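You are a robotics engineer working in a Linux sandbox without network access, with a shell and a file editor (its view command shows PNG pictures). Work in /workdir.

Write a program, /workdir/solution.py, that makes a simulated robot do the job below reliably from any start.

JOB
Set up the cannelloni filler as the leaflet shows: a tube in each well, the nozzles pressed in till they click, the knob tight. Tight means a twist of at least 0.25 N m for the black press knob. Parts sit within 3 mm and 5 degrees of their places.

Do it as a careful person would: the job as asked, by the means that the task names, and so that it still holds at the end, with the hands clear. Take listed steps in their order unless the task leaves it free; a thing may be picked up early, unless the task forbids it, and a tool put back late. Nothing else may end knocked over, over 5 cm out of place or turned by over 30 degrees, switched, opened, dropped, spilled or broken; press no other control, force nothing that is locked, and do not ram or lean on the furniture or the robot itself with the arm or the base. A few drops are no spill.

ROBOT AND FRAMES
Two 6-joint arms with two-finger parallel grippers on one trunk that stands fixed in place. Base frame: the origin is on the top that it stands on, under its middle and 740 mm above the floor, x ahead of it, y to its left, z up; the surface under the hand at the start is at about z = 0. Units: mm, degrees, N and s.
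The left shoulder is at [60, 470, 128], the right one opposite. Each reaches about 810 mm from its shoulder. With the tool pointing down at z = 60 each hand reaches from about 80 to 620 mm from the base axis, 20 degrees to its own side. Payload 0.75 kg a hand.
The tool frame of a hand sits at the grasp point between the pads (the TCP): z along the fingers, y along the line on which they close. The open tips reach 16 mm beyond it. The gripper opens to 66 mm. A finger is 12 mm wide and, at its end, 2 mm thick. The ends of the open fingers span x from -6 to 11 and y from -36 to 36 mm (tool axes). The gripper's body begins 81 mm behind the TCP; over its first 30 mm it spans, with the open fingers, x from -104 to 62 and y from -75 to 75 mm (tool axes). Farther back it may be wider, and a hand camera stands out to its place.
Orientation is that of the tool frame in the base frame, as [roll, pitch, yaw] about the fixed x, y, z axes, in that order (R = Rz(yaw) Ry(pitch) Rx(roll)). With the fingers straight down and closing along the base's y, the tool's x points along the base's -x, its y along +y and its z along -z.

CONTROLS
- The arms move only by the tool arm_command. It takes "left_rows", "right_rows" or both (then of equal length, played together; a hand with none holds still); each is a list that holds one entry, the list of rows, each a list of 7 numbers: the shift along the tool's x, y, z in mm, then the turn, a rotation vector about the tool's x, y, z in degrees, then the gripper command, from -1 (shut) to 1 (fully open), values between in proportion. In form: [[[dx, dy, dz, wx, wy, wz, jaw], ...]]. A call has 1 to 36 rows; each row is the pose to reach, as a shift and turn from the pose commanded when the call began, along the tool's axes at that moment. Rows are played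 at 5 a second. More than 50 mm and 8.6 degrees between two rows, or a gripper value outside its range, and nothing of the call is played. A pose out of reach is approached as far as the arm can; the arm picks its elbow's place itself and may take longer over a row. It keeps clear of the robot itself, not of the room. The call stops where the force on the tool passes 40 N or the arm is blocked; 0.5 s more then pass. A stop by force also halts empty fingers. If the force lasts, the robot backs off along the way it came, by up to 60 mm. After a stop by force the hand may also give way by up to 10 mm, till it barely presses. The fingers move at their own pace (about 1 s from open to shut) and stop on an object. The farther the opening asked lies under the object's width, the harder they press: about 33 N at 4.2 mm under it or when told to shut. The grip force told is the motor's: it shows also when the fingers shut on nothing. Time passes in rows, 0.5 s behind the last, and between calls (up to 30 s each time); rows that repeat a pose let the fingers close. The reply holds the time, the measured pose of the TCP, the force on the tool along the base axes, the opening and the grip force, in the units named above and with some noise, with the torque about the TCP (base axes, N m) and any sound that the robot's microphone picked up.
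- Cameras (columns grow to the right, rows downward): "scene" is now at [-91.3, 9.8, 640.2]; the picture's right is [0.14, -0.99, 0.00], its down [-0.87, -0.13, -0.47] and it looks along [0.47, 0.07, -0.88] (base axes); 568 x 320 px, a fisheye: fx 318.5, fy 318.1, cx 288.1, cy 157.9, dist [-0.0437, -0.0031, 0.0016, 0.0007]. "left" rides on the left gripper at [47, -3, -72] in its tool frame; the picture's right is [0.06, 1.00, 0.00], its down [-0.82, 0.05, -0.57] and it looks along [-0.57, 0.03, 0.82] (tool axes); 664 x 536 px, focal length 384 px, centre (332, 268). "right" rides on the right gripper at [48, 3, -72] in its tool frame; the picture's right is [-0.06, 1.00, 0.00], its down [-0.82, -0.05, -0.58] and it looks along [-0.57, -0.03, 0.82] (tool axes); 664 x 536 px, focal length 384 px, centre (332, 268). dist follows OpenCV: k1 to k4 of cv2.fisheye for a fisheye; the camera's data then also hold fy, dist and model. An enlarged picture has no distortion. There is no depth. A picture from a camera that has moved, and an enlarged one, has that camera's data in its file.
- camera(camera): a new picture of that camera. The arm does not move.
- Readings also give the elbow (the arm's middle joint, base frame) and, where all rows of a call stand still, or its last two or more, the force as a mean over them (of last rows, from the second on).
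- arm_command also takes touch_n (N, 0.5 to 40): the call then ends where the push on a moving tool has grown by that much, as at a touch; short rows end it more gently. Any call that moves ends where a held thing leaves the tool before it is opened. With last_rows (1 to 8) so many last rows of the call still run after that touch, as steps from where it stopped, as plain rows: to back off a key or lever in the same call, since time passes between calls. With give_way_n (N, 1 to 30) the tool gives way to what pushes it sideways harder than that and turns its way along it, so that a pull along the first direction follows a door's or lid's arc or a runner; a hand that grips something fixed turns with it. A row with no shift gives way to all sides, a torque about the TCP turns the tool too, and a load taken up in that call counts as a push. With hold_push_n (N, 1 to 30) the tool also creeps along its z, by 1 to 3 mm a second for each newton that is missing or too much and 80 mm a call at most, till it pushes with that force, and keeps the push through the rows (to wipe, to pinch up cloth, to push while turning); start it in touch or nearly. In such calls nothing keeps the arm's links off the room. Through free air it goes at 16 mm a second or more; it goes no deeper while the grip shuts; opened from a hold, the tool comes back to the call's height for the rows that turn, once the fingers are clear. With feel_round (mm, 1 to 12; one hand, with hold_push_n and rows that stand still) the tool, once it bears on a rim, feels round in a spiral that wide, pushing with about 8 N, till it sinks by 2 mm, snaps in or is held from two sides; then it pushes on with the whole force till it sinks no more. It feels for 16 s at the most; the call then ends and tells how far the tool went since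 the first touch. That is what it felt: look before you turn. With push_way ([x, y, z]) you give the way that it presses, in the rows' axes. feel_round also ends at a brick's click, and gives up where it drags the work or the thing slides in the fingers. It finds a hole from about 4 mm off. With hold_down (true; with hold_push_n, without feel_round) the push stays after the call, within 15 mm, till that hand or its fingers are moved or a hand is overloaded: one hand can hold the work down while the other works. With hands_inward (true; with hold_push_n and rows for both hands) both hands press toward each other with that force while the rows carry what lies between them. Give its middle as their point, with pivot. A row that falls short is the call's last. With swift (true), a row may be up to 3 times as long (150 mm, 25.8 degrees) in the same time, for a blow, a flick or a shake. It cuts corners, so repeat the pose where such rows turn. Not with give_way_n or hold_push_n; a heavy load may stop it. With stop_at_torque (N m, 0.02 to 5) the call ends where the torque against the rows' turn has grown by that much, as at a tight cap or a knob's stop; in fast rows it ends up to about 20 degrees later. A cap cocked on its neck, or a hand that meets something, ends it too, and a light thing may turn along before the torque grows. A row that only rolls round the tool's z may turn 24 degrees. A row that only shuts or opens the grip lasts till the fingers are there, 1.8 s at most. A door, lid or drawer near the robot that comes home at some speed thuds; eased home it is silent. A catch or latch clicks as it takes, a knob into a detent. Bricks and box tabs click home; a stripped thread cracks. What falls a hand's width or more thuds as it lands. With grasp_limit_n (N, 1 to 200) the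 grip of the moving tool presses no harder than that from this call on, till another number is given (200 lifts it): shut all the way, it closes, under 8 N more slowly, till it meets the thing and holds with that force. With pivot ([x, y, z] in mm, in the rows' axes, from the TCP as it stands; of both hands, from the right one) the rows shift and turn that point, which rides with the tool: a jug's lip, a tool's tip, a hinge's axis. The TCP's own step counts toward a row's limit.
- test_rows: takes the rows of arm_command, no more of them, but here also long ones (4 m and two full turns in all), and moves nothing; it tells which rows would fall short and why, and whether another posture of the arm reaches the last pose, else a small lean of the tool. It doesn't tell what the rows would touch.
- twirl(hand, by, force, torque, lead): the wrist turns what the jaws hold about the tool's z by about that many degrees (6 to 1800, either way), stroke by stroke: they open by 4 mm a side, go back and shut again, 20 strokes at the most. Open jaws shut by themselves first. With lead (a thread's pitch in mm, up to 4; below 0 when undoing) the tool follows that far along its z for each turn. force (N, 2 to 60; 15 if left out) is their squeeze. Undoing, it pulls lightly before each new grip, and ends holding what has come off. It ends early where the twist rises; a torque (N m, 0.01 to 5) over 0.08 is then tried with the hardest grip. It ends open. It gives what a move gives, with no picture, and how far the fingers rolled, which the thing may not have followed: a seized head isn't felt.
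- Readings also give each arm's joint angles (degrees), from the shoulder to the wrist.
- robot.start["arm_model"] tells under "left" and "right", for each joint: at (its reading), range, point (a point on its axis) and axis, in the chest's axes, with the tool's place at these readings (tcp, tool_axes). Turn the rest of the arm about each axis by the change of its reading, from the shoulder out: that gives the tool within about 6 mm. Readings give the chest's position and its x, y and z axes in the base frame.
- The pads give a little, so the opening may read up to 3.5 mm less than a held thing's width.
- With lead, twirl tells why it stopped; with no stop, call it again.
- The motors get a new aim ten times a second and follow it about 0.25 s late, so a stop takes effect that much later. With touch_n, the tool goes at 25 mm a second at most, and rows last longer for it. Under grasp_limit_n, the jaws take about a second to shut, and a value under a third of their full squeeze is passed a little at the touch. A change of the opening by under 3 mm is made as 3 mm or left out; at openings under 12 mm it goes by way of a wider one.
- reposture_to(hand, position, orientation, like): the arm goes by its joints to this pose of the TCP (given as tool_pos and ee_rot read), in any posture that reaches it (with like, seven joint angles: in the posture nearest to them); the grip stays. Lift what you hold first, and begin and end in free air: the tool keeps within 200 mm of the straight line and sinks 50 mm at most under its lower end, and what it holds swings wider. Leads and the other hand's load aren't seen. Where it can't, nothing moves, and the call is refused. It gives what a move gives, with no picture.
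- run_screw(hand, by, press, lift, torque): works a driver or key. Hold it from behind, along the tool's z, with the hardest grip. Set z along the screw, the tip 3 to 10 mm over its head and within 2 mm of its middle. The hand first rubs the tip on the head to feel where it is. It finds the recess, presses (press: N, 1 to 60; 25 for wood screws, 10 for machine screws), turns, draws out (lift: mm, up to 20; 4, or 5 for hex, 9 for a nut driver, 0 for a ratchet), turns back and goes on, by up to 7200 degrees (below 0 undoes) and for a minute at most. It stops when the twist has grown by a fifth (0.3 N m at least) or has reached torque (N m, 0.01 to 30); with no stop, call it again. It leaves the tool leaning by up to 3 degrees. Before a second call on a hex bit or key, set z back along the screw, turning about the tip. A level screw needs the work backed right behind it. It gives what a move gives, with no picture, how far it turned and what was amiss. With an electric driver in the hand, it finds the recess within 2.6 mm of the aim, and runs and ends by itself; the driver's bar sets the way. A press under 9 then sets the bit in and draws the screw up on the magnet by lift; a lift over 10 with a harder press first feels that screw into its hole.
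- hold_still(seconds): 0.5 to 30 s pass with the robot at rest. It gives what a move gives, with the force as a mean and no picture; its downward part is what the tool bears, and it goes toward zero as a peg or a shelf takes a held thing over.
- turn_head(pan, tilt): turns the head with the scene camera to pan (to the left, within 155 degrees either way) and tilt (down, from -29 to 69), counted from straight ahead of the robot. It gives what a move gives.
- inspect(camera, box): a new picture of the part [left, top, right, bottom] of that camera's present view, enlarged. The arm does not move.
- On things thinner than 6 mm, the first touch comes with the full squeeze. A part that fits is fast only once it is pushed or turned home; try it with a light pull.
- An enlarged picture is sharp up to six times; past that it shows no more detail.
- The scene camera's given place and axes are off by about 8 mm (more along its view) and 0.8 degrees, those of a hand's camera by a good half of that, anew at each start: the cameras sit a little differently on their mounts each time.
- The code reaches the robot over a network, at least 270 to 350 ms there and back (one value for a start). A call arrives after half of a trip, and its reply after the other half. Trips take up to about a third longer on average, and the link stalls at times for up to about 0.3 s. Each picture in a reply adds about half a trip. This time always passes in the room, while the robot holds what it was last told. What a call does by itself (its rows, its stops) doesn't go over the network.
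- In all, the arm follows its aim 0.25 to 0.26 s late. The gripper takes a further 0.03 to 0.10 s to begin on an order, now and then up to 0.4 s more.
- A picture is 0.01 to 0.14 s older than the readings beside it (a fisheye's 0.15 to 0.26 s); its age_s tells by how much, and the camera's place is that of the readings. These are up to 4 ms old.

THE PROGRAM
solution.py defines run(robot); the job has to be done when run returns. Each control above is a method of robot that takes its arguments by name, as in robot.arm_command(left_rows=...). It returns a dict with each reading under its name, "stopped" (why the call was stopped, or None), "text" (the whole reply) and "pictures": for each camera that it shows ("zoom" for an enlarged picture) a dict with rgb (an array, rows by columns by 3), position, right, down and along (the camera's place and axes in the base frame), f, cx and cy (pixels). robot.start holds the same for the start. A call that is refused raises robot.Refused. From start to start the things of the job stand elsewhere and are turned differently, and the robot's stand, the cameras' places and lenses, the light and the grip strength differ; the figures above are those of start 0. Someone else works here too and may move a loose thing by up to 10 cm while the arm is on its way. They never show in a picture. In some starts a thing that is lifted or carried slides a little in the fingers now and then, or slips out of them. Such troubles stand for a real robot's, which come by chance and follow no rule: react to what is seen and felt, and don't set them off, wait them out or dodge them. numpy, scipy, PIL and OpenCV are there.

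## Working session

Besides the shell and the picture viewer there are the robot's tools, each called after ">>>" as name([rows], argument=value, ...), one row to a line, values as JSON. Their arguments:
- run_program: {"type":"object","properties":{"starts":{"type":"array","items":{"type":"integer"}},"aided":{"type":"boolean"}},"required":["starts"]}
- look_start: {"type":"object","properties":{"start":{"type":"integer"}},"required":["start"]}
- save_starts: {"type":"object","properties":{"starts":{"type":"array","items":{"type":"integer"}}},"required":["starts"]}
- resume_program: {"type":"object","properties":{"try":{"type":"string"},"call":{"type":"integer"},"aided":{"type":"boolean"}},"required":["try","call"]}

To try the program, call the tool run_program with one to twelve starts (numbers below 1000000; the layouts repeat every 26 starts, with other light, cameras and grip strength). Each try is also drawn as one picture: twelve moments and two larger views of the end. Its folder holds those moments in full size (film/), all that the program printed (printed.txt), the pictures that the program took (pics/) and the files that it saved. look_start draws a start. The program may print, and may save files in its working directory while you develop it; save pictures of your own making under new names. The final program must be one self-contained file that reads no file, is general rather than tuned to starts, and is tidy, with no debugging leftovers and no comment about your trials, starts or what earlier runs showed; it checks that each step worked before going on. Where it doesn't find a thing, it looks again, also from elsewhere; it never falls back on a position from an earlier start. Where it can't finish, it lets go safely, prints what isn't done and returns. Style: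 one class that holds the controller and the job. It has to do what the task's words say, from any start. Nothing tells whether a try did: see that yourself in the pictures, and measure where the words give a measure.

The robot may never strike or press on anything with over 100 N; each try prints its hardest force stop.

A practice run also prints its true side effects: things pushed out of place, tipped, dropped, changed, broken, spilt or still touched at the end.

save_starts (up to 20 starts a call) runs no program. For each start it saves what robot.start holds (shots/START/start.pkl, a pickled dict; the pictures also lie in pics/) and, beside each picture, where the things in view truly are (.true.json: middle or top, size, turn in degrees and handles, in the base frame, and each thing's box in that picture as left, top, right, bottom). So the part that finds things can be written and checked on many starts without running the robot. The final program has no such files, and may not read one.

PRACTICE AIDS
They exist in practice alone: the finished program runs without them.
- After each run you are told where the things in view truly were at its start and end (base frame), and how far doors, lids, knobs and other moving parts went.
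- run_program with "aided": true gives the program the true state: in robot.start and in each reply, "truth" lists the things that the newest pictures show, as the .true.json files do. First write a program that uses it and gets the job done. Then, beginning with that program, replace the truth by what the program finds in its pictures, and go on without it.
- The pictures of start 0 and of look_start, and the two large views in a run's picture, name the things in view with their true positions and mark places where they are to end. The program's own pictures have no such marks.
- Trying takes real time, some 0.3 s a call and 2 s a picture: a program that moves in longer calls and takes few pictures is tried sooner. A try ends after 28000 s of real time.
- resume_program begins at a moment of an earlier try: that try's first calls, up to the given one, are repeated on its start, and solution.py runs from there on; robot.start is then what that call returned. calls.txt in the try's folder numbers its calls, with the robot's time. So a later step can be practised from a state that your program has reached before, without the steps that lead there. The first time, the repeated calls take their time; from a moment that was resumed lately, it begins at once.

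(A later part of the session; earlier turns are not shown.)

```bash
cd /workdir; ls -R runs/003_start0; cat runs/003_start0/calls.txt; head -60 runs/003_start0/printed.txt; python3 -c "
from PIL import Image
import glob, numpy as np
f=sorted(glob.glob('runs/003_start0/pics/*zoom*.png')); print(f)
i=[np.array(Image.open(x).convert('RGB')) for x in f]
Image.fromarray(np.vstack([np.hstack(i[1:3]),np.hstack(i[3:5])])).save('v/a.png')
Image.fromarray(np.hstack([i[0],i[5],i[6]])).save('v/b.png')
"
```

```text
runs/003_start0:
calls.txt
film
film.png
pics
printed.txt
solution.py

runs/003_start0/film:
00_0s.png
01_0s.png
02_0s.png
03_5s.png
04_5s.png
05_5s.png
06_5s.png
07_5s.png
08_5s.png
09_9s.png
10_9s.png
11_9s.png

runs/003_start0/pics:
000_left.json
000_left.png
000_right.json
000_right.png
000_scene.json
000_scene.png
004_scene.json
004_scene.png
005_zoom.json
005_zoom.png
006_zoom.json
006_zoom.png
007_zoom.json
007_zoom.png
008_zoom.json
008_zoom.png
009_zoom.json
009_zoom.png
010_zoom.json
010_zoom.png
011_zoom.json
011_zoom.png
1 1.7 s reposture_to
2 3.4 s reposture_to
3 5.0 s turn_head
4 5.4 s camera
5 5.9 s inspect
6 6.4 s inspect
7 6.9 s inspect
8 7.5 s inspect
9 8.1 s inspect
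10 8.6 s inspect
11 9.1 s inspect
time: 1.7
left_tool_pos: [384.2, 398.0, 291.6]
left_ee_rot: [-180.0, -1.2, -180.0]
left_ft_force: [6.7, -1.3, 2.2]
left_wrist_torque: [-0.07, -0.19, -0.01]
left_grip_width: 66.0
left_finger_force: 0.0
left_joint angles: [12.4, -3.2, 0.0, 81.6, 0.2, 102.9, 12.5]
left_elbow: [102.0, 461.1, 430.8]
right_tool_pos: [368.2, -194.5, 216.6]
right_ee_rot: [-179.4, -0.9, -179.8]
right_ft_force: [2.4, 1.1, 1.0]
right_wrist_torque: [0.03, 0.08, 0.03]
right_grip_width: 66.0
right_finger_force: 0.0
right_joint angles: [41.7, 11.3, 0.0, 77.6, 0.2, 92.2, 41.5]
right_elbow: [146.9, -392.0, 410.9]
chest position: [0.1, 0.2, 128.2]
chest axes: [[1.0, 0.0001, 0.0], [-0.0001, 1.0, 0.0], [0.0, 0.0, 1.0]]
head pan, tilt: [8.2, 61.9]
time: 3.4
left_tool_pos: [383.9, 398.0, 291.6]
left_ee_rot: [179.9, -1.3, 180.0]
left_ft_force: [5.4, -0.8, 1.2]
left_wrist_torque: [-0.09, -0.14, 0.0]
left_grip_width: 66.0
left_finger_force: 0.0
left_joint angles: [12.4, -3.2, 0.0, 81.6, 0.2, 103.0, 12.4]
left_elbow: [102.0, 461.1, 430.8]
right_tool_pos: [384.5, -399.1, 292.9]
right_ee_rot: [-179.8, -0.9, 180.0]
right_ft_force: [7.4, 1.1, 4.1]
right_wrist_torque: [0.0, -0.14, -0.01]
right_grip_width: 66.0
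right_finger_force: 0.0
right_joint angles: [12.3, -3.4, 0.0, 81.5, 0.0, 102.8, 12.3]
right_elbow: [100.8, -461.1, 431.0]
chest position: [0.1, 0.2, 128.2]
chest axes: [[1.0, 0.0, 0.0], [0.0, 1.0, 0.0], [0.0, 0.0, 1.0]]
head pan, tilt: [8.2, 61.9]
time: 5.0
left_tool_pos: [383.9, 398.0, 291.6]
left_ee_rot: [179.9, -1.3, 180.0]
left_ft_force: [4.9, -1.5, 2.2]
left_wrist_torque: [-0.06, -0.16, 0.02]
left_grip_width: 66.0
left_finger_force: 0.0
left_joint angles: [12.4, -3.2, 0.0, 81.6, 0.2, 103.0, 12.4]
left_elbow: [102.0, 461.1, 430.8]
right_tool_pos: [384.4, -399.2, 292.8]
right_ee_rot: [-179.8, -1.0, 180.0]
right_ft_force: [6.9, 2.2, 2.7]
right_wrist_torque: [-0.02, -0.21, 0.03]
right_grip_width: 66.0
right_finger_force: 0.0
right_joint angles: [12.3, -3.4, 0.0, 81.6, 0.0, 102.8, 12.3]
right_elbow: [100.8, -461.1, 431.0]
chest position: [0.1, 0.2, 128.2]
chest axes: [[1.0, 0.0, 0.0], [0.0, 1.0, 0.0], [0.0, 0.0, 1.0]]
head pan, tilt: [0.0, 45.1] dict_keys([])
['runs/003_start0/pics/005_zoom.png', 'runs/003_start0/pics/006_zoom.png', 'runs/003_start0/pics/007_zoom.png', 'runs/003_start0/pics/008_zoom.png', 'runs/003_start0/pics/009_zoom.png', 'runs/003_start0/pics/010_zoom.png', 'runs/003_start0/pics/011_zoom.png']
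```

View /workdir/v/a.png

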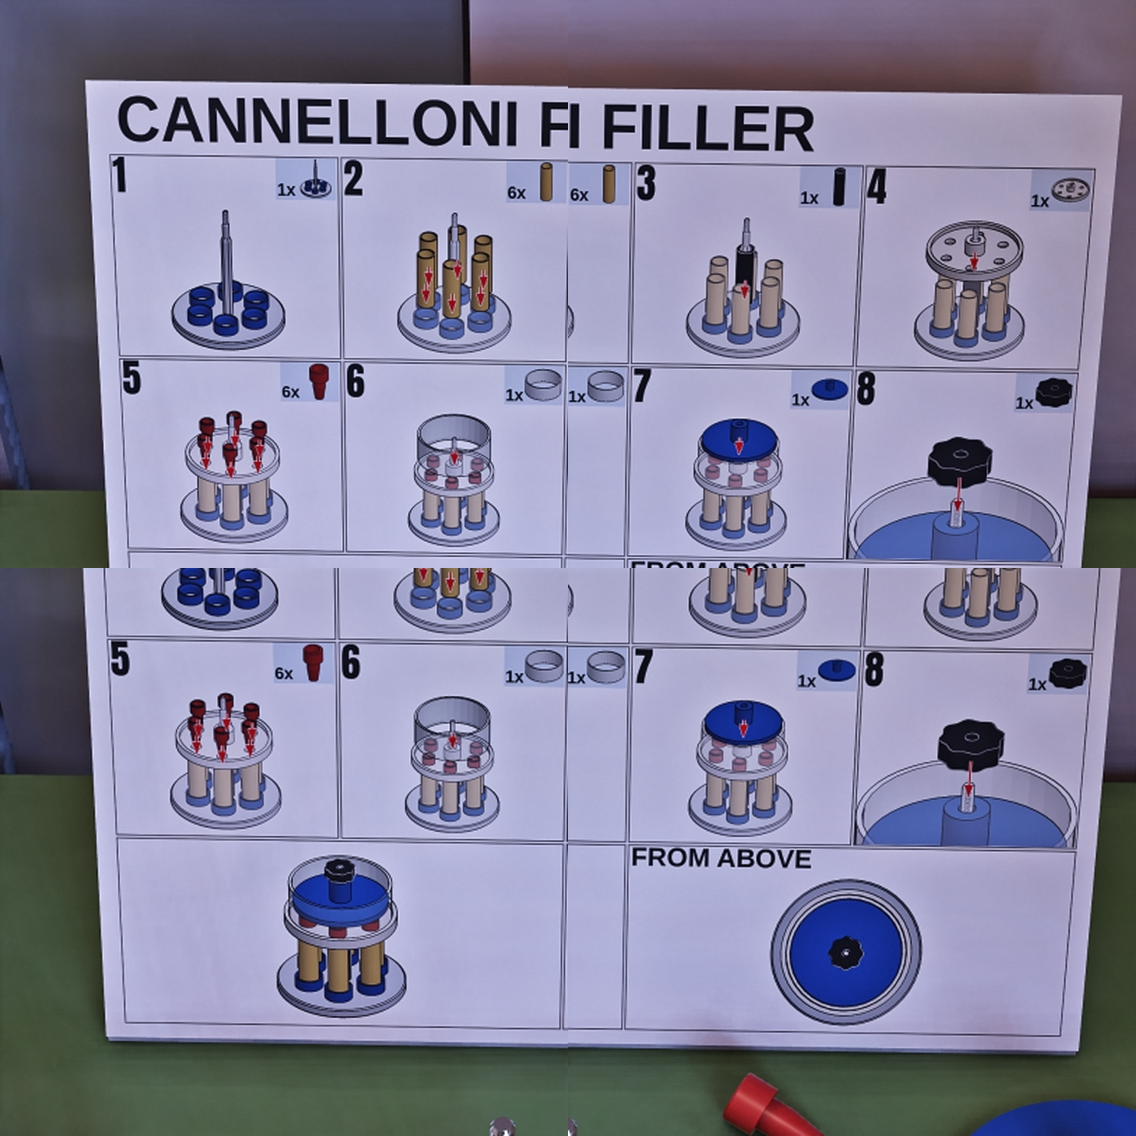

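View /workdir/v/b.png

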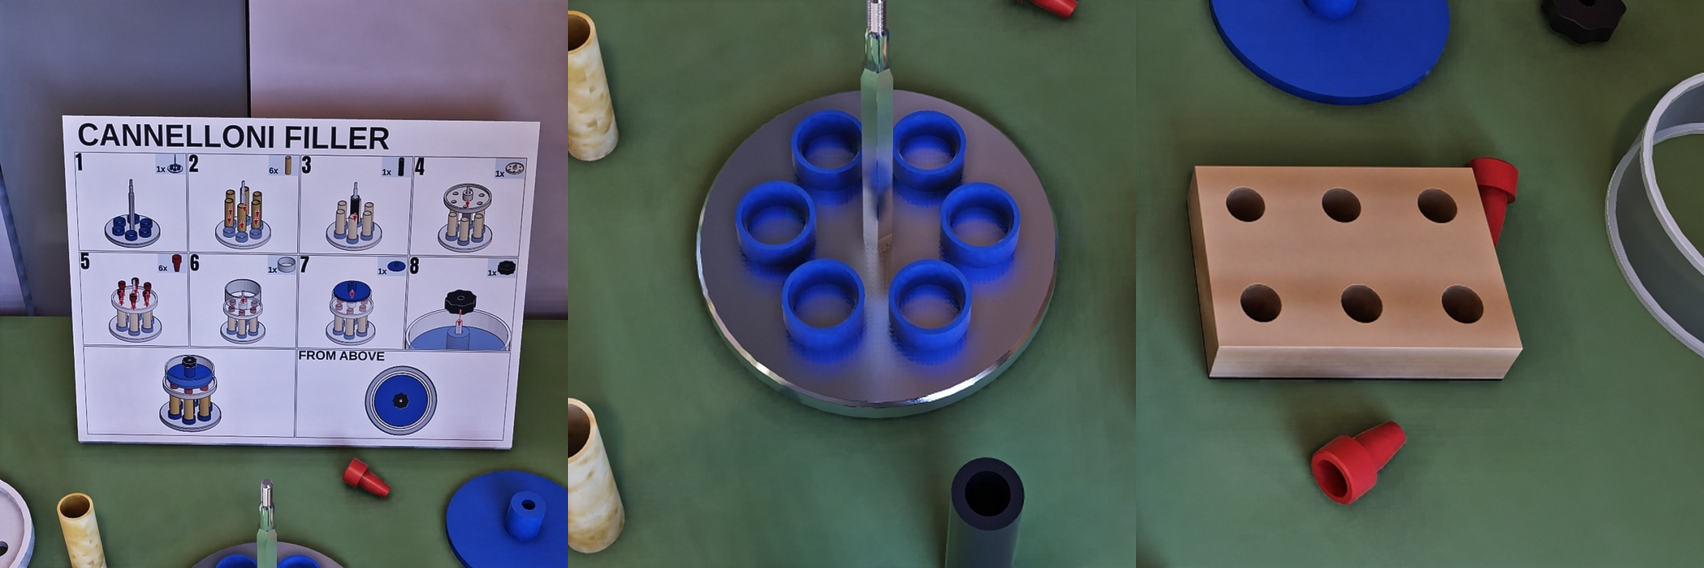

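```bash
cd /workdir; python3 - <<'EOF'
import json
for s in range(13):
    t=json.load(open(f'shots/{s}/pics/000_scene.true.json'))['things']
    print(s,len(t),{x['name'].split()[-1]:x['size'] for x in t})
for s in range(13):
    t=json.load(open(f'shots/{s}/pics/000_scene.true.json'))['things']
    print(s,' '.join(f"{x['name'].split()[-1][:2]}({x['centre'][0]:.0f},{x['centre'][1]:.0f})" for x in t))
EOF
cat > solution.py <<'EOF'
import numpy as np, pickle, os, sys, time
from scipy.spatial.transform import Rotation as Rot
def run(robot):
    print(os.getcwd(), os.path.exists('/workdir/shots'), sys.version, os.cpu_count())
    def show(r):
        print({k:v for k,v in r.items() if k not in('pictures','text','truth')}.keys(), list(r['pictures'].keys()))
        print(r['text'])
    r=robot.arm_command(left_rows=[[[0,10*i,-10*i,0,0,0,1] for i in range(1,6)]]); show(r)
    r=robot.arm_command(left_rows=[[[0,0,0,0,0,0,0] for i in range(1,6)]]); show(r)
    r=robot.test_rows(left_rows=[[[-600,0,0,0,0,0,0]]]); print(r)
    r=robot.hold_still(seconds=1); show(r)
    r=robot.camera(camera='left'); print(r.keys(), r['text'])
    r=robot.inspect(camera='left',box=[0,0,664,536]); print(r.keys(), r['text'], {k:(v.shape if k=='rgb' else v) for k,v in r['pictures']['zoom'].items()})
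    r=robot.inspect(camera='left',box=[200,100,464,336]); print(r.keys(), r['text'], {k:(v.shape if k=='rgb' else v) for k,v in r['pictures']['zoom'].items()})
    r=robot.inspect(camera='scene',box=[0,0,568,320]); print(r.keys(), r['text'], {k:(v.shape if k=='rgb' else v) for k,v in r['pictures']['zoom'].items()})
    print([a for a in dir(robot) if not a.startswith('_')])
EOF
```

```text
0 16 {'tube': [28.0, 27.0, 90.0], 'sleeve': [28.0, 28.0, 96.0], 'disc': [156.0, 156.0, 30.0], 'barrel': [142.0, 142.0, 55.0], 'piston': [132.0, 132.0, 40.0], 'nozzle': [24.0, 24.0, 43.0]}
1 16 {'tube': [28.0, 27.0, 90.0], 'sleeve': [28.0, 28.0, 96.0], 'disc': [156.0, 156.0, 30.0], 'barrel': [142.0, 142.0, 55.0], 'piston': [132.0, 132.0, 40.0], 'nozzle': [24.0, 24.0, 43.0]}
2 16 {'tube': [28.0, 27.0, 90.0], 'sleeve': [28.0, 28.0, 96.0], 'disc': [156.0, 156.0, 30.0], 'piston': [132.0, 132.0, 40.0], 'nozzle': [24.0, 24.0, 43.0], 'knob': [42.0, 42.0, 19.0]}
3 16 {'tube': [28.0, 27.0, 90.0], 'sleeve': [28.0, 28.0, 96.0], 'disc': [156.0, 156.0, 30.0], 'barrel': [142.0, 142.0, 55.0], 'piston': [132.0, 132.0, 40.0], 'nozzle': [24.0, 24.0, 43.0]}
4 16 {'tube': [28.0, 27.0, 90.0], 'sleeve': [28.0, 28.0, 96.0], 'disc': [156.0, 156.0, 30.0], 'barrel': [142.0, 142.0, 55.0], 'piston': [132.0, 132.0, 40.0], 'nozzle': [24.0, 24.0, 43.0]}
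5 16 {'tube': [28.0, 27.0, 90.0], 'sleeve': [28.0, 28.0, 96.0], 'disc': [156.0, 156.0, 30.0], 'barrel': [142.0, 142.0, 55.0], 'piston': [132.0, 132.0, 40.0], 'nozzle': [24.0, 24.0, 43.0]}
6 16 {'tube': [28.0, 27.0, 90.0], 'sleeve': [28.0, 28.0, 96.0], 'disc': [156.0, 156.0, 30.0], 'barrel': [142.0, 142.0, 55.0], 'piston': [132.0, 132.0, 40.0], 'nozzle': [24.0, 24.0, 43.0]}
7 16 {'tube': [28.0, 27.0, 90.0], 'sleeve': [28.0, 28.0, 96.0], 'disc': [156.0, 156.0, 30.0], 'barrel': [142.0, 142.0, 55.0], 'piston': [132.0, 132.0, 40.0], 'nozzle': [24.0, 24.0, 43.0]}
8 16 {'tube': [28.0, 27.0, 90.0], 'sleeve': [28.0, 28.0, 96.0], 'disc': [156.0, 156.0, 30.0], 'barrel': [142.0, 142.0, 55.0], 'piston': [132.0, 132.0, 40.0], 'nozzle': [24.0, 24.0, 43.0]}
9 16 {'tube': [28.0, 27.0, 90.0], 'sleeve': [28.0, 28.0, 96.0], 'disc': [156.0, 156.0, 30.0], 'barrel': [142.0, 142.0, 55.0], 'piston': [132.0, 132.0, 40.0], 'nozzle': [24.0, 24.0, 43.0]}
10 16 {'tube': [28.0, 27.0, 90.0], 'sleeve': [28.0, 28.0, 96.0], 'disc': [156.0, 156.0, 30.0], 'barrel': [142.0, 142.0, 55.0], 'piston': [132.0, 132.0, 40.0], 'nozzle': [24.0, 24.0, 43.0]}
11 16 {'tube': [28.0, 27.0, 90.0], 'sleeve': [28.0, 28.0, 96.0], 'disc': [156.0, 156.0, 30.0], 'barrel': [142.0, 142.0, 55.0], 'piston': [132.0, 132.0, 40.0], 'nozzle': [24.0, 24.0, 43.0]}
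12 16 {'tube': [28.0, 27.0, 90.0], 'sleeve': [28.0, 28.0, 96.0], 'disc': [156.0, 156.0, 30.0], 'barrel': [142.0, 142.0, 55.0], 'piston': [132.0, 132.0, 40.0], 'nozzle': [24.0, 24.0, 43.0]}
0 tu(188,134) tu(390,163) tu(125,296) tu(295,418) tu(296,527) tu(188,242) sl(163,-34) di(412,295) ba(286,-401) pi(435,-215) no(108,-78) no(486,-81) no(483,-431) no(554,-361) no(303,-271) no(181,-185)
1 tu(79,-54) tu(312,338) tu(156,302) tu(461,287) tu(255,75) tu(283,155) sl(467,-11) di(418,157) ba(303,-600) pi(413,-285) no(164,10) no(162,-381) no(80,-199) no(356,-413) no(131,-136) no(136,-203)
2 tu(421,455) tu(187,211) tu(360,436) tu(268,380) tu(278,536) tu(280,180) sl(486,53) di(471,255) pi(441,-236) no(107,11) no(194,-41) no(156,64) no(150,-113) no(463,-114) no(97,-192) kn(112,-248)
3 tu(297,184) tu(487,285) tu(153,366) tu(208,269) tu(375,354) tu(191,49) sl(227,189) di(425,149) ba(271,-490) pi(409,-282) no(142,-204) no(515,-459) no(162,-286) no(477,12) no(295,67) no(543,-342)
4 tu(128,173) tu(397,416) tu(191,478) tu(216,388) tu(447,135) tu(194,229) sl(265,400) di(445,245) ba(295,-464) pi(431,-262) no(177,130) no(135,-184) no(386,-126) no(157,-107) no(459,51) no(500,-57)
5 tu(308,113) tu(166,31) tu(177,-53) tu(216,121) tu(402,308) tu(144,161) sl(502,308) di(421,172) ba(430,-573) pi(412,-295) no(79,-320) no(93,-260) no(172,-153) no(387,38) no(145,-317) no(154,-229)
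6 tu(245,228) tu(115,-116) tu(249,293) tu(378,56) tu(299,114) tu(490,-4) sl(418,125) di(492,279) ba(320,-525) pi(443,-277) no(85,-247) no(259,48) no(189,-114) no(463,-104) no(136,-332) no(469,-442)
7 tu(370,54) tu(200,58) tu(176,325) tu(214,276) tu(406,280) tu(197,225) sl(438,106) di(560,250) ba(341,-482) pi(444,-290) no(466,-49) no(69,-326) no(508,-467) no(479,-153) no(196,-127) no(264,49)
8 tu(355,375) tu(412,474) tu(44,236) tu(266,426) tu(272,140) tu(455,375) sl(272,190) di(433,234) ba(236,-397) pi(443,-174) no(124,-31) no(484,14) no(480,-293) no(168,-126) no(390,-298) no(378,-383)
9 tu(149,290) tu(355,120) tu(208,383) tu(74,313) tu(306,125) tu(82,12) sl(148,146) di(407,322) ba(251,-502) pi(384,-248) no(36,-303) no(245,-363) no(117,-350) no(89,-100) no(431,-6) no(288,-227)
10 tu(250,121) tu(408,51) tu(387,353) tu(258,182) tu(449,-20) tu(110,86) sl(167,-179) di(416,210) ba(236,-539) pi(446,-273) no(301,-409) no(271,33) no(16,-249) no(147,-251) no(334,-254) no(112,-128)
11 tu(395,92) tu(248,336) tu(84,318) tu(335,344) tu(262,159) tu(71,165) sl(128,194) di(458,248) ba(242,-520) pi(406,-271) no(360,-488) no(467,-112) no(95,-285) no(135,-47) no(420,-557) no(574,-361)
12 tu(175,151) tu(269,71) tu(244,225) tu(118,355) tu(104,39) tu(328,135) sl(312,241) di(482,259) ba(250,-526) pi(405,-292) no(102,-166) no(204,35) no(57,-333) no(189,-326) no(114,-280) no(84,-107)
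```

>>> run_program(starts=[0], aided=true)

```text
start 0: the program ran to its end; ended at 9 s after 8 calls; force stops 0; side effects: none; picture: runs/004_start0/film.png
truly, at the start (base frame, mm): cannelloni tube middle [188.0, 134.0, 45.0], turned 156.0 degrees; cannelloni tube middle [390.0, 163.0, 45.0], turned -98.0 degrees; cannelloni tube middle [125.0, 296.0, 45.0], turned -52.0 degrees; cannelloni tube middle [295.0, 418.0, 45.0], turned -144.0 degrees; cannelloni tube middle [296.0, 527.0, 45.0], turned 85.0 degrees; cannelloni tube middle [188.0, 242.0, 45.0], turned 108.0 degrees; black spacer sleeve middle [163.0, -34.0, 48.0], turned 61.0 degrees; white nozzle disc middle [412.0, 295.0, 15.0], turned -95.0 degrees; clear barrel middle [286.0, -401.0, 28.0], turned 29.0 degrees; blue piston middle [435.0, -215.0, 20.0], turned -89.0 degrees; red nozzle middle [108.0, -78.0, 10.0], turned 87.0 degrees; red nozzle middle [486.0, -81.0, 10.0], turned -120.0 degrees; red nozzle middle [483.0, -431.0, 10.0], turned 107.0 degrees; red nozzle middle [554.0, -361.0, 10.0], turned -42.0 degrees; red nozzle middle [303.0, -271.0, 10.0], turned -156.0 degrees; red nozzle middle [181.0, -185.0, 10.0], turned -56.0 degrees
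truly, at the end (base frame, mm): cannelloni tube middle [188.0, 134.0, 45.0], turned 156.0 degrees; cannelloni tube middle [390.0, 163.0, 45.0], turned -98.0 degrees; cannelloni tube middle [125.0, 296.0, 45.0], turned -52.0 degrees; cannelloni tube middle [295.0, 418.0, 45.0], turned -144.0 degrees; cannelloni tube middle [296.0, 527.0, 45.0], turned 85.0 degrees; cannelloni tube middle [188.0, 242.0, 45.0], turned 108.0 degrees; black spacer sleeve middle [163.0, -34.0, 48.0], turned 61.0 degrees; white nozzle disc middle [412.0, 295.0, 15.0], turned -95.0 degrees; clear barrel middle [286.0, -401.0, 28.0], turned 29.0 degrees; blue piston middle [435.0, -215.0, 20.0], turned -89.0 degrees; red nozzle middle [108.0, -78.0, 10.0], turned 87.0 degrees; red nozzle middle [486.0, -81.0, 10.0], turned -120.0 degrees; red nozzle middle [483.0, -431.0, 10.0], turned 107.0 degrees; red nozzle middle [554.0, -361.0, 10.0], turned -42.0 degrees; red nozzle middle [303.0, -271.0, 10.0], turned -156.0 degrees; red nozzle middle [181.0, -185.0, 10.0], turned -56.0 degrees
ictures': {}}
dict_keys(['stopped', 'time', 'left_tool_pos', 'left_ee_rot', 'left_ft_force', 'left_mean force', 'left_wrist_torque', 'left_grip_width', 'left_finger_force', 'left_joint angles', 'left_elbow', 'right_tool_pos', 'right_ee_rot', 'right_ft_force', 'right_mean force', 'right_wrist_torque', 'right_grip_width', 'right_finger_force', 'right_joint angles', 'right_elbow', 'chest position', 'chest axes', 'head pan, tilt']) []
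time: 6.3
left_tool_pos: [338.2, 151.6, 262.0]
left_ee_rot: [178.9, -1.0, 179.7]
left_ft_force: [5.8, -7.6, 3.5]
left_mean force: [6.45, -7.42, 3.14]
left_wrist_torque: [-0.09, -0.08, 0.03]
left_grip_width: 33.1
left_finger_force: 0.1
left_joint angles: [48.8, 14.7, 0.0, 64.0, 0.1, 102.7, 48.4]
left_elbow: [148.0, 369.0, 402.9]
right_tool_pos: [368.2, -194.6, 216.6]
right_ee_rot: [-179.4, -0.9, -179.9]
right_ft_force: [1.8, 1.2, 2.5]
right_mean force: [1.73, 1.42, 1.19]
right_wrist_torque: [0.0, 0.07, 0.02]
right_grip_width: 66.0
right_finger_force: 0.1
right_joint angles: [41.7, 11.3, 0.0, 77.6, 0.2, 92.2, 41.5]
right_elbow: [146.9, -392.0, 410.9]
chest position: [0.1, 0.2, 128.2]
chest axes: [[1.0, 0.0, 0.0], [0.0, 1.0, 0.0], [0.0, 0.0, 1.0]]
head pan, tilt: [8.2, 61.9]
dict_keys(['stopped', 'text', 'taken', 'truth', 'pictures']) taken
dict_keys(['stopped', 'text', '1.00 times; it has an f, cx and cy of its own', 'truth', 'pictures']) 1.00 times; it has an f, cx and cy of its own {'position': array([292.5, 148.4, 333.3]), 'right': array([-0.0554,  0.9983,  0.0206]), 'down': array([0.8257, 0.0343, 0.5631]), 'along': array([ 0.5614,  0.0482, -0.8261]), 'f': 384.1, 'cx': 332.0, 'cy': 268.0, 'age_s': 0.091, 'rgb': (536, 664, 3)}
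dict_keys(['stopped', 'text', '2.27 times; it has an f, cx and cy of its own', 'truth', 'pictures']) 2.27 times; it has an f, cx and cy of its own {'position': array([292.5, 148.4, 333.3]), 'right': array([-0.0554,  0.9983,  0.0206]), 'down': array([0.8257, 0.0343, 0.5631]), 'along': array([ 0.5614,  0.0482, -0.8261]), 'f': 872.4, 'cx': 332.0, 'cy': 381.6, 'age_s': 0.079, 'rgb': (536, 664, 3)}
dict_keys(['stopped', 'text', '0.54 times; it has an f, cx and cy of its own', 'truth', 'pictures']) 0.54 times; it has an f, cx and cy of its own {'position': array([-91.3,   9.8, 640.2]), 'right': array([ 0.1419, -0.9899,  0.    ]), 'down': array([-0.873 , -0.1251, -0.4714]), 'along': array([ 0.4666,  0.0669, -0.8819]), 'f': 173.4, 'cx': 293.8, 'cy': 280.7, 'age_s': 0.197, 'rgb': (568, 568, 3)}
['Refused', 'start']
```

```bash
cd /workdir; head -75 runs/004_start0/printed.txt | grep -v -E '^right_|^chest|^head'; cat runs/004_start0/calls.txt; ls runs/004_start0/pics
```

```text
/workdir/runs/004_start0 True 3.13.15 (main, Aug  5 2026, 12:25:43) [GCC 15.3.0] 2
dict_keys(['stopped', 'time', 'left_tool_pos', 'left_ee_rot', 'left_ft_force', 'left_wrist_torque', 'left_grip_width', 'left_finger_force', 'left_joint angles', 'left_elbow', 'right_tool_pos', 'right_ee_rot', 'right_ft_force', 'right_wrist_torque', 'right_grip_width', 'right_finger_force', 'right_joint angles', 'right_elbow', "left joints allow a turn about the tool's z of", 'chest position', 'chest axes', 'head pan, tilt']) []
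time: 1.8
left_tool_pos: [338.8, 151.2, 261.0]
left_ee_rot: [178.9, -1.0, 179.7]
left_ft_force: [5.8, -6.2, 1.7]
left_wrist_torque: [-0.11, -0.15, 0.01]
left_grip_width: 66.0
left_finger_force: 0.0
left_joint angles: [48.8, 14.9, 0.0, 64.0, 0.1, 102.7, 48.5]
left_elbow: [149.0, 369.1, 402.8]
left joints allow a turn about the tool's z of: [220.0, -120.0]
dict_keys(['stopped', 'time', 'left_tool_pos', 'left_ee_rot', 'left_ft_force', 'left_mean force', 'left_wrist_torque', 'left_grip_width', 'left_finger_force', 'left_joint angles', 'left_elbow', 'right_tool_pos', 'right_ee_rot', 'right_ft_force', 'right_mean force', 'right_wrist_torque', 'right_grip_width', 'right_finger_force', 'right_joint angles', 'right_elbow', "left joints allow a turn about the tool's z of", 'chest position', 'chest axes', 'head pan, tilt']) []
time: 4.1
left_tool_pos: [338.2, 151.6, 262.0]
left_ee_rot: [178.9, -1.0, 179.7]
left_ft_force: [6.3, -6.9, 2.5]
left_mean force: [6.12, -7.18, 2.91]
left_wrist_torque: [-0.09, -0.07, 0.01]
left_grip_width: 33.1
left_finger_force: 0.0
left_joint angles: [48.8, 14.7, 0.0, 64.0, 0.1, 102.7, 48.4]
left_elbow: [148.0, 369.0, 402.9]
left joints allow a turn about the tool's z of: [220.0, -120.0]
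{'stopped': None, 'text': 'left hand would fall short: row 1 (row 1: joint 5 at its end (1 is at the shoulder); short by 490.0 mm and 0.0 degrees; no clear posture reaches the last pose from here)', 'left hand would fall short': 'row 1 (row 1: joint 5 at its end (1 is at the shoulder); short by 490.0 mm and 0.0 degrees; no clear posture reaches the last pose from here)', 'truth': [{'name': 'cannelloni tube', 'centre': [188.0, 134.0, 45.0], 'size': [28.0, 27.0, 90.0], 'yaw': 156.0, 'tilt': 0, 'foot_top_z': [0.0, 90.0]}, {'name': 'cannelloni tube', 'centre': [390.0, 163.0, 45.0], 'size': [28.0, 27.0, 90.0], 'yaw': -98.0, 'tilt': 0, 'foot_top_z': [0.0, 90.0]}, {'name': 'cannelloni tube', 'centre': [125.0, 296.0, 45.0], 'size': [28.0, 27.0, 90.0], 'yaw': -52.0, 'tilt': 0, 'foot_top_z': [0.0, 90.0]}, {'name': 'cannelloni tube', 'centre': [295.0, 418.0, 45.0], 'size': [28.0, 27.0, 90.0], 'yaw': -144.0, 'tilt': 0, 'foot_top_z': [0.0, 90.0]}, {'name': 'cannelloni tube', 'centre': [296.0, 527.0, 45.0], 'size': [28.0, 27.0, 90.0], 'yaw': 85.0, 'tilt': 0, 'foot_top_z': [0.0, 90.0]}, {'name': 'cannelloni tube', 'centre': [188.0, 242.0, 45.0], 'size': [28.0, 27.0, 90.0], 'yaw': 108.0, 'tilt': 0, 'foot_top_z': [0.0, 90.0]}, {'name': 'black spacer sleeve', 'centre': [163.0, -34.0, 48.0], 'size': [28.0, 28.0, 96.0], 'yaw': 61.0, 'tilt': 0, 'foot_top_z': [0.0, 96.0]}, {'name': 'white nozzle disc', 'centre': [412.0, 295.0, 15.0], 'size': [156.0, 156.0, 30.0], 'yaw': -95.0, 'tilt': 0, 'foot_top_z': [0.0, 30.0]}, {'name': 'clear barrel', 'centre': [286.0, -401.0, 28.0], 'size': [142.0, 142.0, 55.0], 'yaw': 29.0, 'tilt': 0, 'foot_top_z': [0.0, 55.0]}, {'name': 'blue piston', 'centre': [435.0, -215.0, 20.0], 'size': [132.0, 132.0, 40.0], 'yaw': -89.0, 'tilt': 0, 'foot_top_z': [0.0, 40.0]}, {'name':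 'red nozzle', 'centre': [108.0, -78.0, 10.0], 'size': [24.0, 24.0, 43.0], 'yaw': 87.0, 'tilt': 77, 'foot_top_z': [-6.0, 27.0]}, {'name': 'red nozzle', 'centre': [486.0, -81.0, 10.0], 'size': [24.0, 24.0, 43.0], 'yaw': -120.0, 'tilt': 77, 'foot_top_z': [-6.0, 27.0]}, {'name': 'red nozzle', 'centre': [483.0, -431.0, 10.0], 'size': [24.0, 24.0, 43.0], 'yaw': 107.0, 'tilt': 77, 'foot_top_z': [-6.0, 27.0]}, {'name': 'red nozzle', 'centre': [554.0, -361.0, 10.0], 'size': [24.0, 24.0, 43.0], 'yaw': -42.0, 'tilt': 77, 'foot_top_z': [-6.0, 27.0]}, {'name': 'red nozzle', 'centre': [303.0, -271.0, 10.0], 'size': [24.0, 24.0, 43.0], 'yaw': -156.0, 'tilt': 77, 'foot_top_z': [-8.0, 29.0]}, {'name': 'red nozzle', 'centre': [181.0, -185.0, 10.0], 'size': [24.0, 24.0, 43.0], 'yaw': -56.0, 'tilt': 77, 'foot_top_z': [-6.0, 27.0]}], 'pictures': {}}
dict_keys(['stopped', 'time', 'left_tool_pos', 'left_ee_rot', 'left_ft_force', 'left_mean force', 'left_wrist_torque', 'left_grip_width', 'left_finger_force', 'left_joint angles', 'left_elbow', 'right_tool_pos', 'right_ee_rot', 'right_ft_force', 'right_mean force', 'right_wrist_torque', 'right_grip_width', 'right_finger_force', 'right_joint angles', 'right_elbow', 'chest position', 'chest axes', 'head pan, tilt']) []
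time: 6.3
left_tool_pos: [338.2, 151.6, 262.0]
left_ee_rot: [178.9, -1.0, 179.7]
left_ft_force: [5.8, -7.6, 3.5]
left_mean force: [6.45, -7.42, 3.14]
left_wrist_torque: [-0.09, -0.08, 0.03]
left_grip_width: 33.1
left_finger_force: 0.1
left_joint angles: [48.8, 14.7, 0.0, 64.0, 0.1, 102.7, 48.4]
left_elbow: [148.0, 369.0, 402.9]
dict_keys(['stopped', 'text', 'taken', 'truth', 'pictures']) taken
dict_keys(['stopped', 'text', '1.00 times; it has an f, cx and cy of its own', 'truth', 'pictures']) 1.00 times; it has an f, cx and cy of its own {'position': array([292.5, 148.4, 333.3]), 'right': array([-0.0554,  0.9983,  0.0206]), 'down': array([0.8257, 0.0343, 0.5631]), 'along': array([ 0.5614,  0.0482, -0.8261]), 'f': 384.1, 'cx': 332.0, 'cy': 268.0, 'age_s': 0.091, 'rgb': (536, 664, 3)}
dict_keys(['stopped', 'text', '2.27 times; it has an f, cx and cy of its own', 'truth', 'pictures']) 2.27 times; it has an f, cx and cy of its own {'position': array([292.5, 148.4, 333.3]), 'right': array([-0.0554,  0.9983,  0.0206]), 'down': array([0.8257, 0.0343, 0.5631]), 'along': array([ 0.5614,  0.0482, -0.8261]), 'f': 872.4, 'cx': 332.0, 'cy': 381.6, 'age_s': 0.079, 'rgb': (536, 664, 3)}
dict_keys(['stopped', 'text', '0.54 times; it has an f, cx and cy of its own', 'truth', 'pictures']) 0.54 times; it has an f, cx and cy of its own {'position': array([-91.3,   9.8, 640.2]), 'right': array([ 0.1419, -0.9899,  0.    ]), 'down': array([-0.873 , -0.1251, -0.4714]), 'along': array([ 0.4666,  0.0669, -0.8819]), 'f': 173.4, 'cx': 293.8, 'cy': 280.7, 'age_s': 0.197, 'rgb': (568, 568, 3)}
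1 1.8 s arm_command
2 4.1 s arm_command
3 4.4 s test_rows
4 6.3 s hold_still
5 6.6 s camera
6 7.2 s inspect
7 7.7 s inspect
8 8.2 s inspect
000_left.json
000_left.png
000_right.json
000_right.png
000_scene.json
000_scene.png
006_left.json
006_left.png
007_zoom.json
007_zoom.png
008_zoom.json
008_zoom.png
009_zoom.json
009_zoom.png
```

View /workdir/runs/004_start0/film.png

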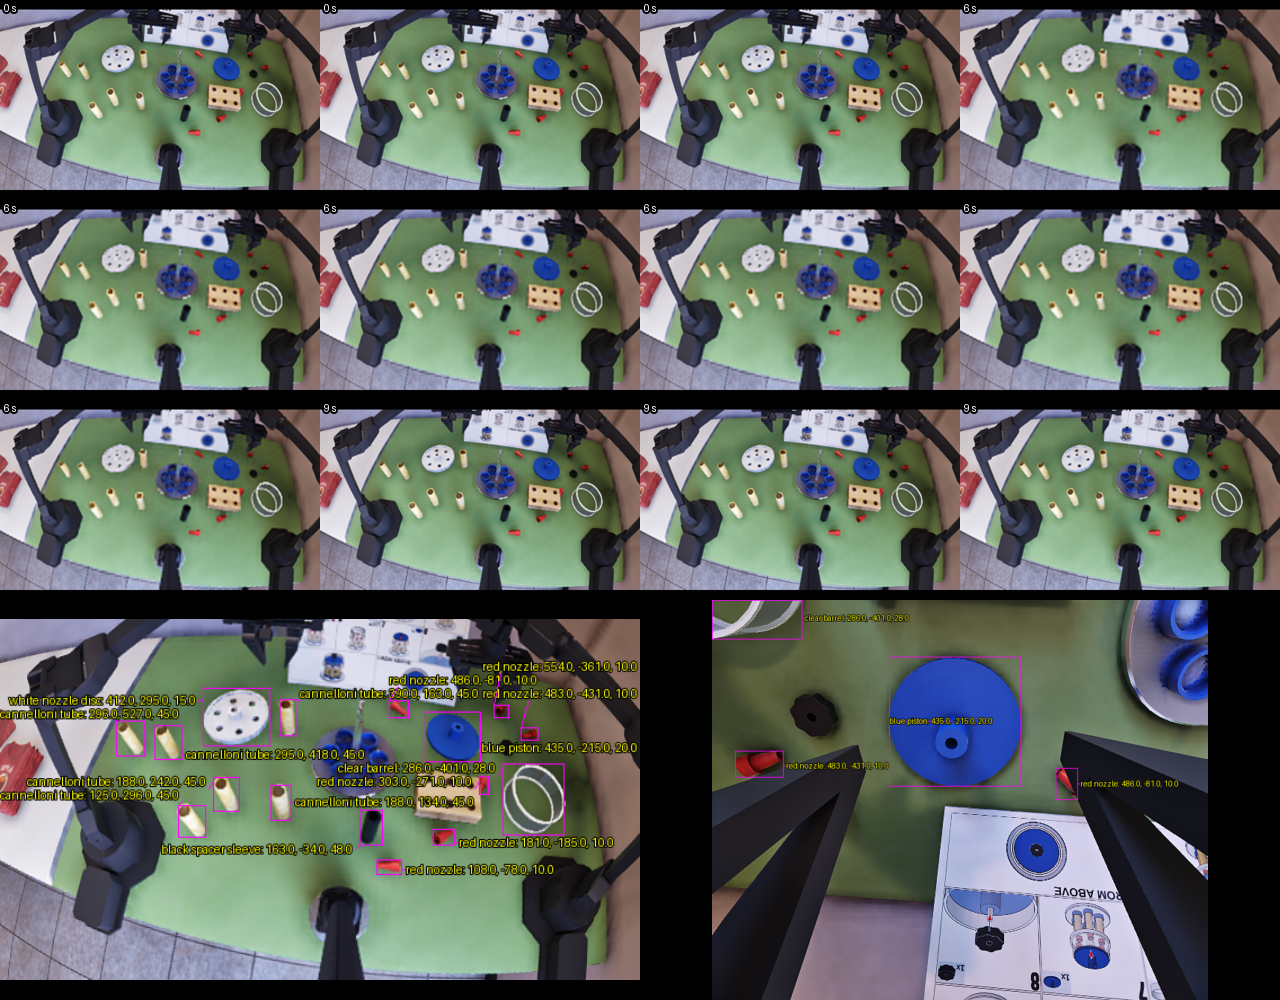

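```bash
cd /workdir; mkdir -p dev; cat > dev/kin.py <<'EOF'
import numpy as np, pickle
from scipy.spatial.transform import Rotation as Rot
SIDE={'left':-1.0,'right':1.0}
LIM=np.array([[-175,175],[-104,70],[2,178],[-175,175],[-105,126],[-175,175]],float)
def rx(a): return Rot.from_euler('x',a,degrees=True).as_matrix()
def ry(a):
    a=np.radians(a);c,s=np.cos(a),np.sin(a);return np.array([[c,0,s],[0,1,0],[-s,0,c]])
def rz(a):
    a=np.radians(a);c,s=np.cos(a),np.sin(a);return np.array([[c,-s,0],[s,c,0],[0,0,1]])
def pose(R,p):
    T=np.eye(4);T[:3,:3]=R;T[:3,3]=p;return T
def inv(T): return pose(T[:3,:3].T,-T[:3,:3].T@T[:3,3])
def exp6(v): return pose(Rot.from_rotvec(v[3:],degrees=True).as_matrix(),v[:3])
def log6(T): return np.r_[T[:3,3],Rot.from_matrix(T[:3,:3]).as_rotvec(degrees=True)]
UP=np.array([59.55,0,300.]);FORE=300.;TOOL=199.7
def shoulder(h): return np.array([60,-470*SIDE[h],128.2])
def fk(h,q):
    s=SIDE[h];A=rz(s*q[0]);B=A@ry(q[1]+q[2])
    R=B@rz(s*q[3])@ry(q[4])@rz(s*q[5])
    return pose(R,shoulder(h)+A@ry(q[1])@UP+B[:,2]*FORE+R[:,2]*TOOL)
def wrap(a): return (a+180)%360-180
def ik(h,T,flip=False):
    s=SIDE[h];w=T[:3,3]-T[:3,2]*TOOL-shoulder(h)
    yaw=np.degrees(np.arctan2(w[1],w[0]));r=np.hypot(w[0],w[1]);d=np.linalg.norm(w);L=np.linalg.norm(UP)
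    c=(d*d-L*L-FORE**2)/(2*L*FORE)
    if abs(c)>1: return None
    e=np.arccos(c);a=np.arctan2(r,w[2])-np.arctan2(FORE*np.sin(e),L+FORE*c);off=np.arctan2(UP[0],UP[2])
    q2=np.degrees(a-off);q3=np.degrees(e+off)
    M=(rz(yaw)@ry(q2+q3)).T@T[:3,:3]
    k=-1 if flip else 1
    q5=k*np.degrees(np.arccos(np.clip(M[2,2],-1,1)))
    q4=np.degrees(np.arctan2(k*M[1,2],k*M[0,2]));q6=np.degrees(np.arctan2(k*M[2,1],-k*M[2,0]))
    return np.array([s*yaw,q2,q3,s*q4,q5,s*q6])
def read(r,h): return pose(Rot.from_euler('xyz',r[h+'_ee_rot'],degrees=True).as_matrix(),r[h+'_tool_pos'])
def readq(r,h): return np.array(r[h+'_joint angles'])[[0,1,3,4,5,6]]
def cam(p): return pose(np.c_[p['right'],p['down'],p['along']],p['position'])
def down(yaw,tilt=0,lean=0):
    "tool pointing down, its -x toward azimuth yaw; tilt>0 swings the tip toward +x (camera looks more steeply down)"
    return rz(yaw)@ry(180+tilt)@rx(lean)
def rows_for(Tc,Ts,jaw):
    return [[*map(float,log6(inv(Tc)@T)),float(jaw)] for T in Ts]
def jpath(h,q0,q1,mm=40,deg=7):
    for n in range(1,200):
        Ts=[fk(h,q0+(q1-q0)*i/n) for i in range(n+1)]
        d=np.array([log6(inv(a)@b) for a,b in zip(Ts,Ts[1:])])
        if np.linalg.norm(d[:,:3],axis=1).max()<mm and np.linalg.norm(d[:,3:],axis=1).max()<deg: return Ts[1:]
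class Rig:
    def __init__(s,robot):
        s.r=robot;s.last=robot.start;s.cmd={};s.jaw={'left':1,'right':1};s.log=[]
    def repost(s,h,T):
        s.last=s.r.reposture_to(hand=h,position=list(T[:3,3]),orientation=list(Rot.from_matrix(T[:3,:3]).as_euler('xyz',degrees=True)));s.cmd[h]=T;s.note(h,'repost')
    def note(s,h,k,**kw): s.log.append(dict(h=h,kind=k,cmd=s.cmd.get(h),r={a:b for a,b in s.last.items() if a!='pictures'},**kw))
    def play(s,h,Ts,jaw=None,**kw):
        if jaw is not None: s.jaw[h]=jaw
        for i in range(0,len(Ts),36):
            part=Ts[i:i+36]
            s.last=s.r.arm_command(**{h+'_rows':[rows_for(s.cmd[h],part,s.jaw[h])]},**kw);s.cmd[h]=part[-1];s.note(h,'move')
            if s.last['stopped']: print('STOP',s.last['stopped']);break
        return s.last
    def goto(s,h,T,hold=1,**kw):
        q=ik(h,T)
        if q is None or (q<LIM[:,0]+3).any() or (q>LIM[:,1]-3).any(): return False
        Ts=jpath(h,ik(h,s.cmd[h]),q)
        s.play(h,Ts+[T]*hold,**kw);return True
    def shot(s,h,box=None,tag=''):
        r=s.r.camera(camera=h) if box is None else s.r.inspect(camera=h,box=box)
        p=list(r['pictures'].values())[0];s.note(h,'shot',pic=p,tag=tag,truth=r.get('truth'));return p
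    def save(s): pickle.dump(s.log,open('log.pkl','wb'))
EOF
python3 - <<'EOF'
import sys; sys.path.insert(0,'/workdir/dev')
from kin import *
np.set_printoptions(precision=2,suppress=True)
for s in range(0,13,2):
    d=pickle.load(open(f'/workdir/shots/{s}/start.pkl','rb'))
    for h in SIDE:
        T=read(d,h); print(s,h,ik(h,T)-readq(d,h), log6(inv(T)@cam(d['pictures'][h])), d['pictures'][h]['f'], d['pictures'][h]['rgb'].shape, d['pictures']['scene']['f'])
EOF
cat > solution.py <<'EOF'
import sys; sys.path.insert(0,'/workdir/dev')
from kin import *
def run(robot):
    g=Rig(robot)
    park={'left':pose(down(0),[380,420,300]),'right':pose(down(0),[380,-420,300])}
    for h in SIDE: g.repost(h,park[h])
    rng=np.random.default_rng(1)
    B=np.array([325,0,20.])
    g.last=robot.turn_head(pan=0,tilt=55)
    g.shot('scene',[240,80,336,200],'scenebase')
    for h in SIDE:
        C=inv(read(robot.start,h))@cam(robot.start['pictures'][h])
        n=0
        while n<18:
            R=down(rng.uniform(-180,180),rng.uniform(-10,45),rng.uniform(-15,15) if n%2 else 0)
            ray=R@C[:3,:3]@np.array([0,-0.42,1]);ray/=np.linalg.norm(ray)
            z=rng.uniform(255,300)
            off=R@C[:3,3]
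            d=(z+off[2]-B[2])/-ray[2]
            T=pose(R,B-ray*d-off)
            if T[0,3]>430 or T[0,3]<170: continue
            q=ik(h,T)
            if q is None or (q<LIM[:,0]+6).any() or (q>LIM[:,1]-6).any() or q[2]<30 or abs(q[3])>80: continue
            Ts=jpath(h,ik(h,g.cmd[h]),q)
            if min(t[2,3] for t in Ts)<245: continue
            g.goto(h,T,hold=2); g.shot(h,tag='base'); n+=1
        g.goto(h,park[h])
    g.save()
EOF
```

```text
0 left [ 0.04 -0.02  0.15 -0.03 -0.17  0.04] [ 47.1   -2.26 -70.82 -28.18 -26.4   83.51] 384.1 (536, 664, 3) 318.5
0 right [ 0.01 -0.02  0.06 -0.05 -0.07  0.11] [ 47.43   3.83 -71.81 -27.05 -28.5   90.07] 384.1 (536, 664, 3) 318.5
2 left [-0.01 -0.06  0.05 -0.01 -0.06  0.08] [ 47.24  -2.52 -70.55 -28.19 -26.44  83.7 ] 384.1 (536, 664, 3) 318.5
2 right [ 0.01 -0.13  0.24 -0.1  -0.12  0.01] [ 46.84   3.63 -71.78 -26.95 -28.51  90.3 ] 384.1 (536, 664, 3) 318.5
4 left [-0.01  0.05 -0.03  0.02 -0.09 -0.01] [ 47.28  -2.15 -70.27 -28.14 -26.41  83.59] 384.1 (536, 664, 3) 318.5
4 right [-0.01 -0.03  0.13 -0.04 -0.16  0.  ] [ 47.1    3.62 -71.65 -26.87 -28.54  90.22] 384.1 (536, 664, 3) 318.5
6 left [-0.04 -0.11  0.24 -0.04 -0.2   0.07] [ 46.93  -2.28 -70.75 -28.14 -26.45  83.6 ] 384.1 (536, 664, 3) 318.5
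6 right [ 0.   -0.01  0.13 -0.02 -0.14 -0.  ] [ 47.01   3.69 -71.94 -26.83 -28.58  90.2 ] 384.1 (536, 664, 3) 318.5
8 left [ 0.02 -0.01  0.09  0.01 -0.06  0.12] [ 47.23  -2.3  -70.34 -28.08 -26.39  83.79] 384.1 (536, 664, 3) 318.5
8 right [ 0.06 -0.06  0.08  0.   -0.12  0.14] [ 47.21   3.59 -71.75 -26.82 -28.41  90.28] 384.1 (536, 664, 3) 318.5
10 left [-0.07  0.03 -0.03  0.04 -0.07  0.04] [ 47.41  -2.26 -70.53 -28.05 -26.58  83.7 ] 384.1 (536, 664, 3) 318.5
10 right [-0.09 -0.09  0.12  0.   -0.13  0.02] [ 47.13   3.98 -71.58 -26.77 -28.61  90.21] 384.1 (536, 664, 3) 318.5
12 left [ 0.02 -0.02  0.08 -0.03 -0.06  0.11] [ 47.23  -2.16 -70.65 -28.16 -26.57  83.56] 384.1 (536, 664, 3) 318.5
12 right [-0.03  0.01 -0.01 -0.1  -0.02  0.06] [ 47.11   3.69 -71.93 -26.96 -28.6   90.13] 384.1 (536, 664, 3) 318.5
```

>>> run_program(starts=[0], aided=true)

```text
start 0: the program ran to its end; ended at 250 s after 90 calls; force stops 0; side effects: none; picture: runs/005_start0/film.png
truly, at the start (base frame, mm): cannelloni tube middle [188.0, 134.0, 45.0], turned 156.0 degrees; cannelloni tube middle [390.0, 163.0, 45.0], turned -98.0 degrees; cannelloni tube middle [125.0, 296.0, 45.0], turned -52.0 degrees; cannelloni tube middle [295.0, 418.0, 45.0], turned -144.0 degrees; cannelloni tube middle [296.0, 527.0, 45.0], turned 85.0 degrees; cannelloni tube middle [188.0, 242.0, 45.0], turned 108.0 degrees; black spacer sleeve middle [163.0, -34.0, 48.0], turned 61.0 degrees; white nozzle disc middle [412.0, 295.0, 15.0], turned -95.0 degrees; clear barrel middle [286.0, -401.0, 28.0], turned 29.0 degrees; blue piston middle [435.0, -215.0, 20.0], turned -89.0 degrees; red nozzle middle [108.0, -78.0, 10.0], turned 87.0 degrees; red nozzle middle [486.0, -81.0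, 10.0], turned -120.0 degrees; red nozzle middle [483.0, -431.0, 10.0], turned 107.0 degrees; red nozzle middle [554.0, -361.0, 10.0], turned -42.0 degrees; red nozzle middle [303.0, -271.0, 10.0], turned -156.0 degrees; red nozzle middle [181.0, -185.0, 10.0], turned -56.0 degrees
truly, at the end (base frame, mm): cannelloni tube middle [188.0, 134.0, 45.0], turned 156.0 degrees; cannelloni tube middle [390.0, 163.0, 45.0], turned -98.0 degrees; cannelloni tube middle [125.0, 296.0, 45.0], turned -52.0 degrees; cannelloni tube middle [295.0, 418.0, 45.0], turned -144.0 degrees; cannelloni tube middle [296.0, 527.0, 45.0], turned 85.0 degrees; cannelloni tube middle [188.0, 242.0, 45.0], turned 108.0 degrees; black spacer sleeve middle [163.0, -34.0, 48.0], turned 61.0 degrees; white nozzle disc middle [412.0, 295.0, 15.0], turned -95.0 degrees; clear barrel middle [286.0, -401.0, 28.0], turned 29.0 degrees; blue piston middle [435.0, -215.0, 20.0], turned -89.0 degrees; red nozzle middle [108.0, -78.0, 10.0], turned 87.0 degrees; red nozzle middle [486.0, -81.0, 10.0], turned -120.0 degrees; red nozzle middle [483.0, -431.0, 10.0], turned 107.0 degrees; red nozzle middle [554.0, -361.0, 10.0], turned -42.0 degrees; red nozzle middle [303.0, -271.0, 10.0], turned -156.0 degrees; red nozzle middle [181.0, -185.0, 10.0], turned -56.0 degrees
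```

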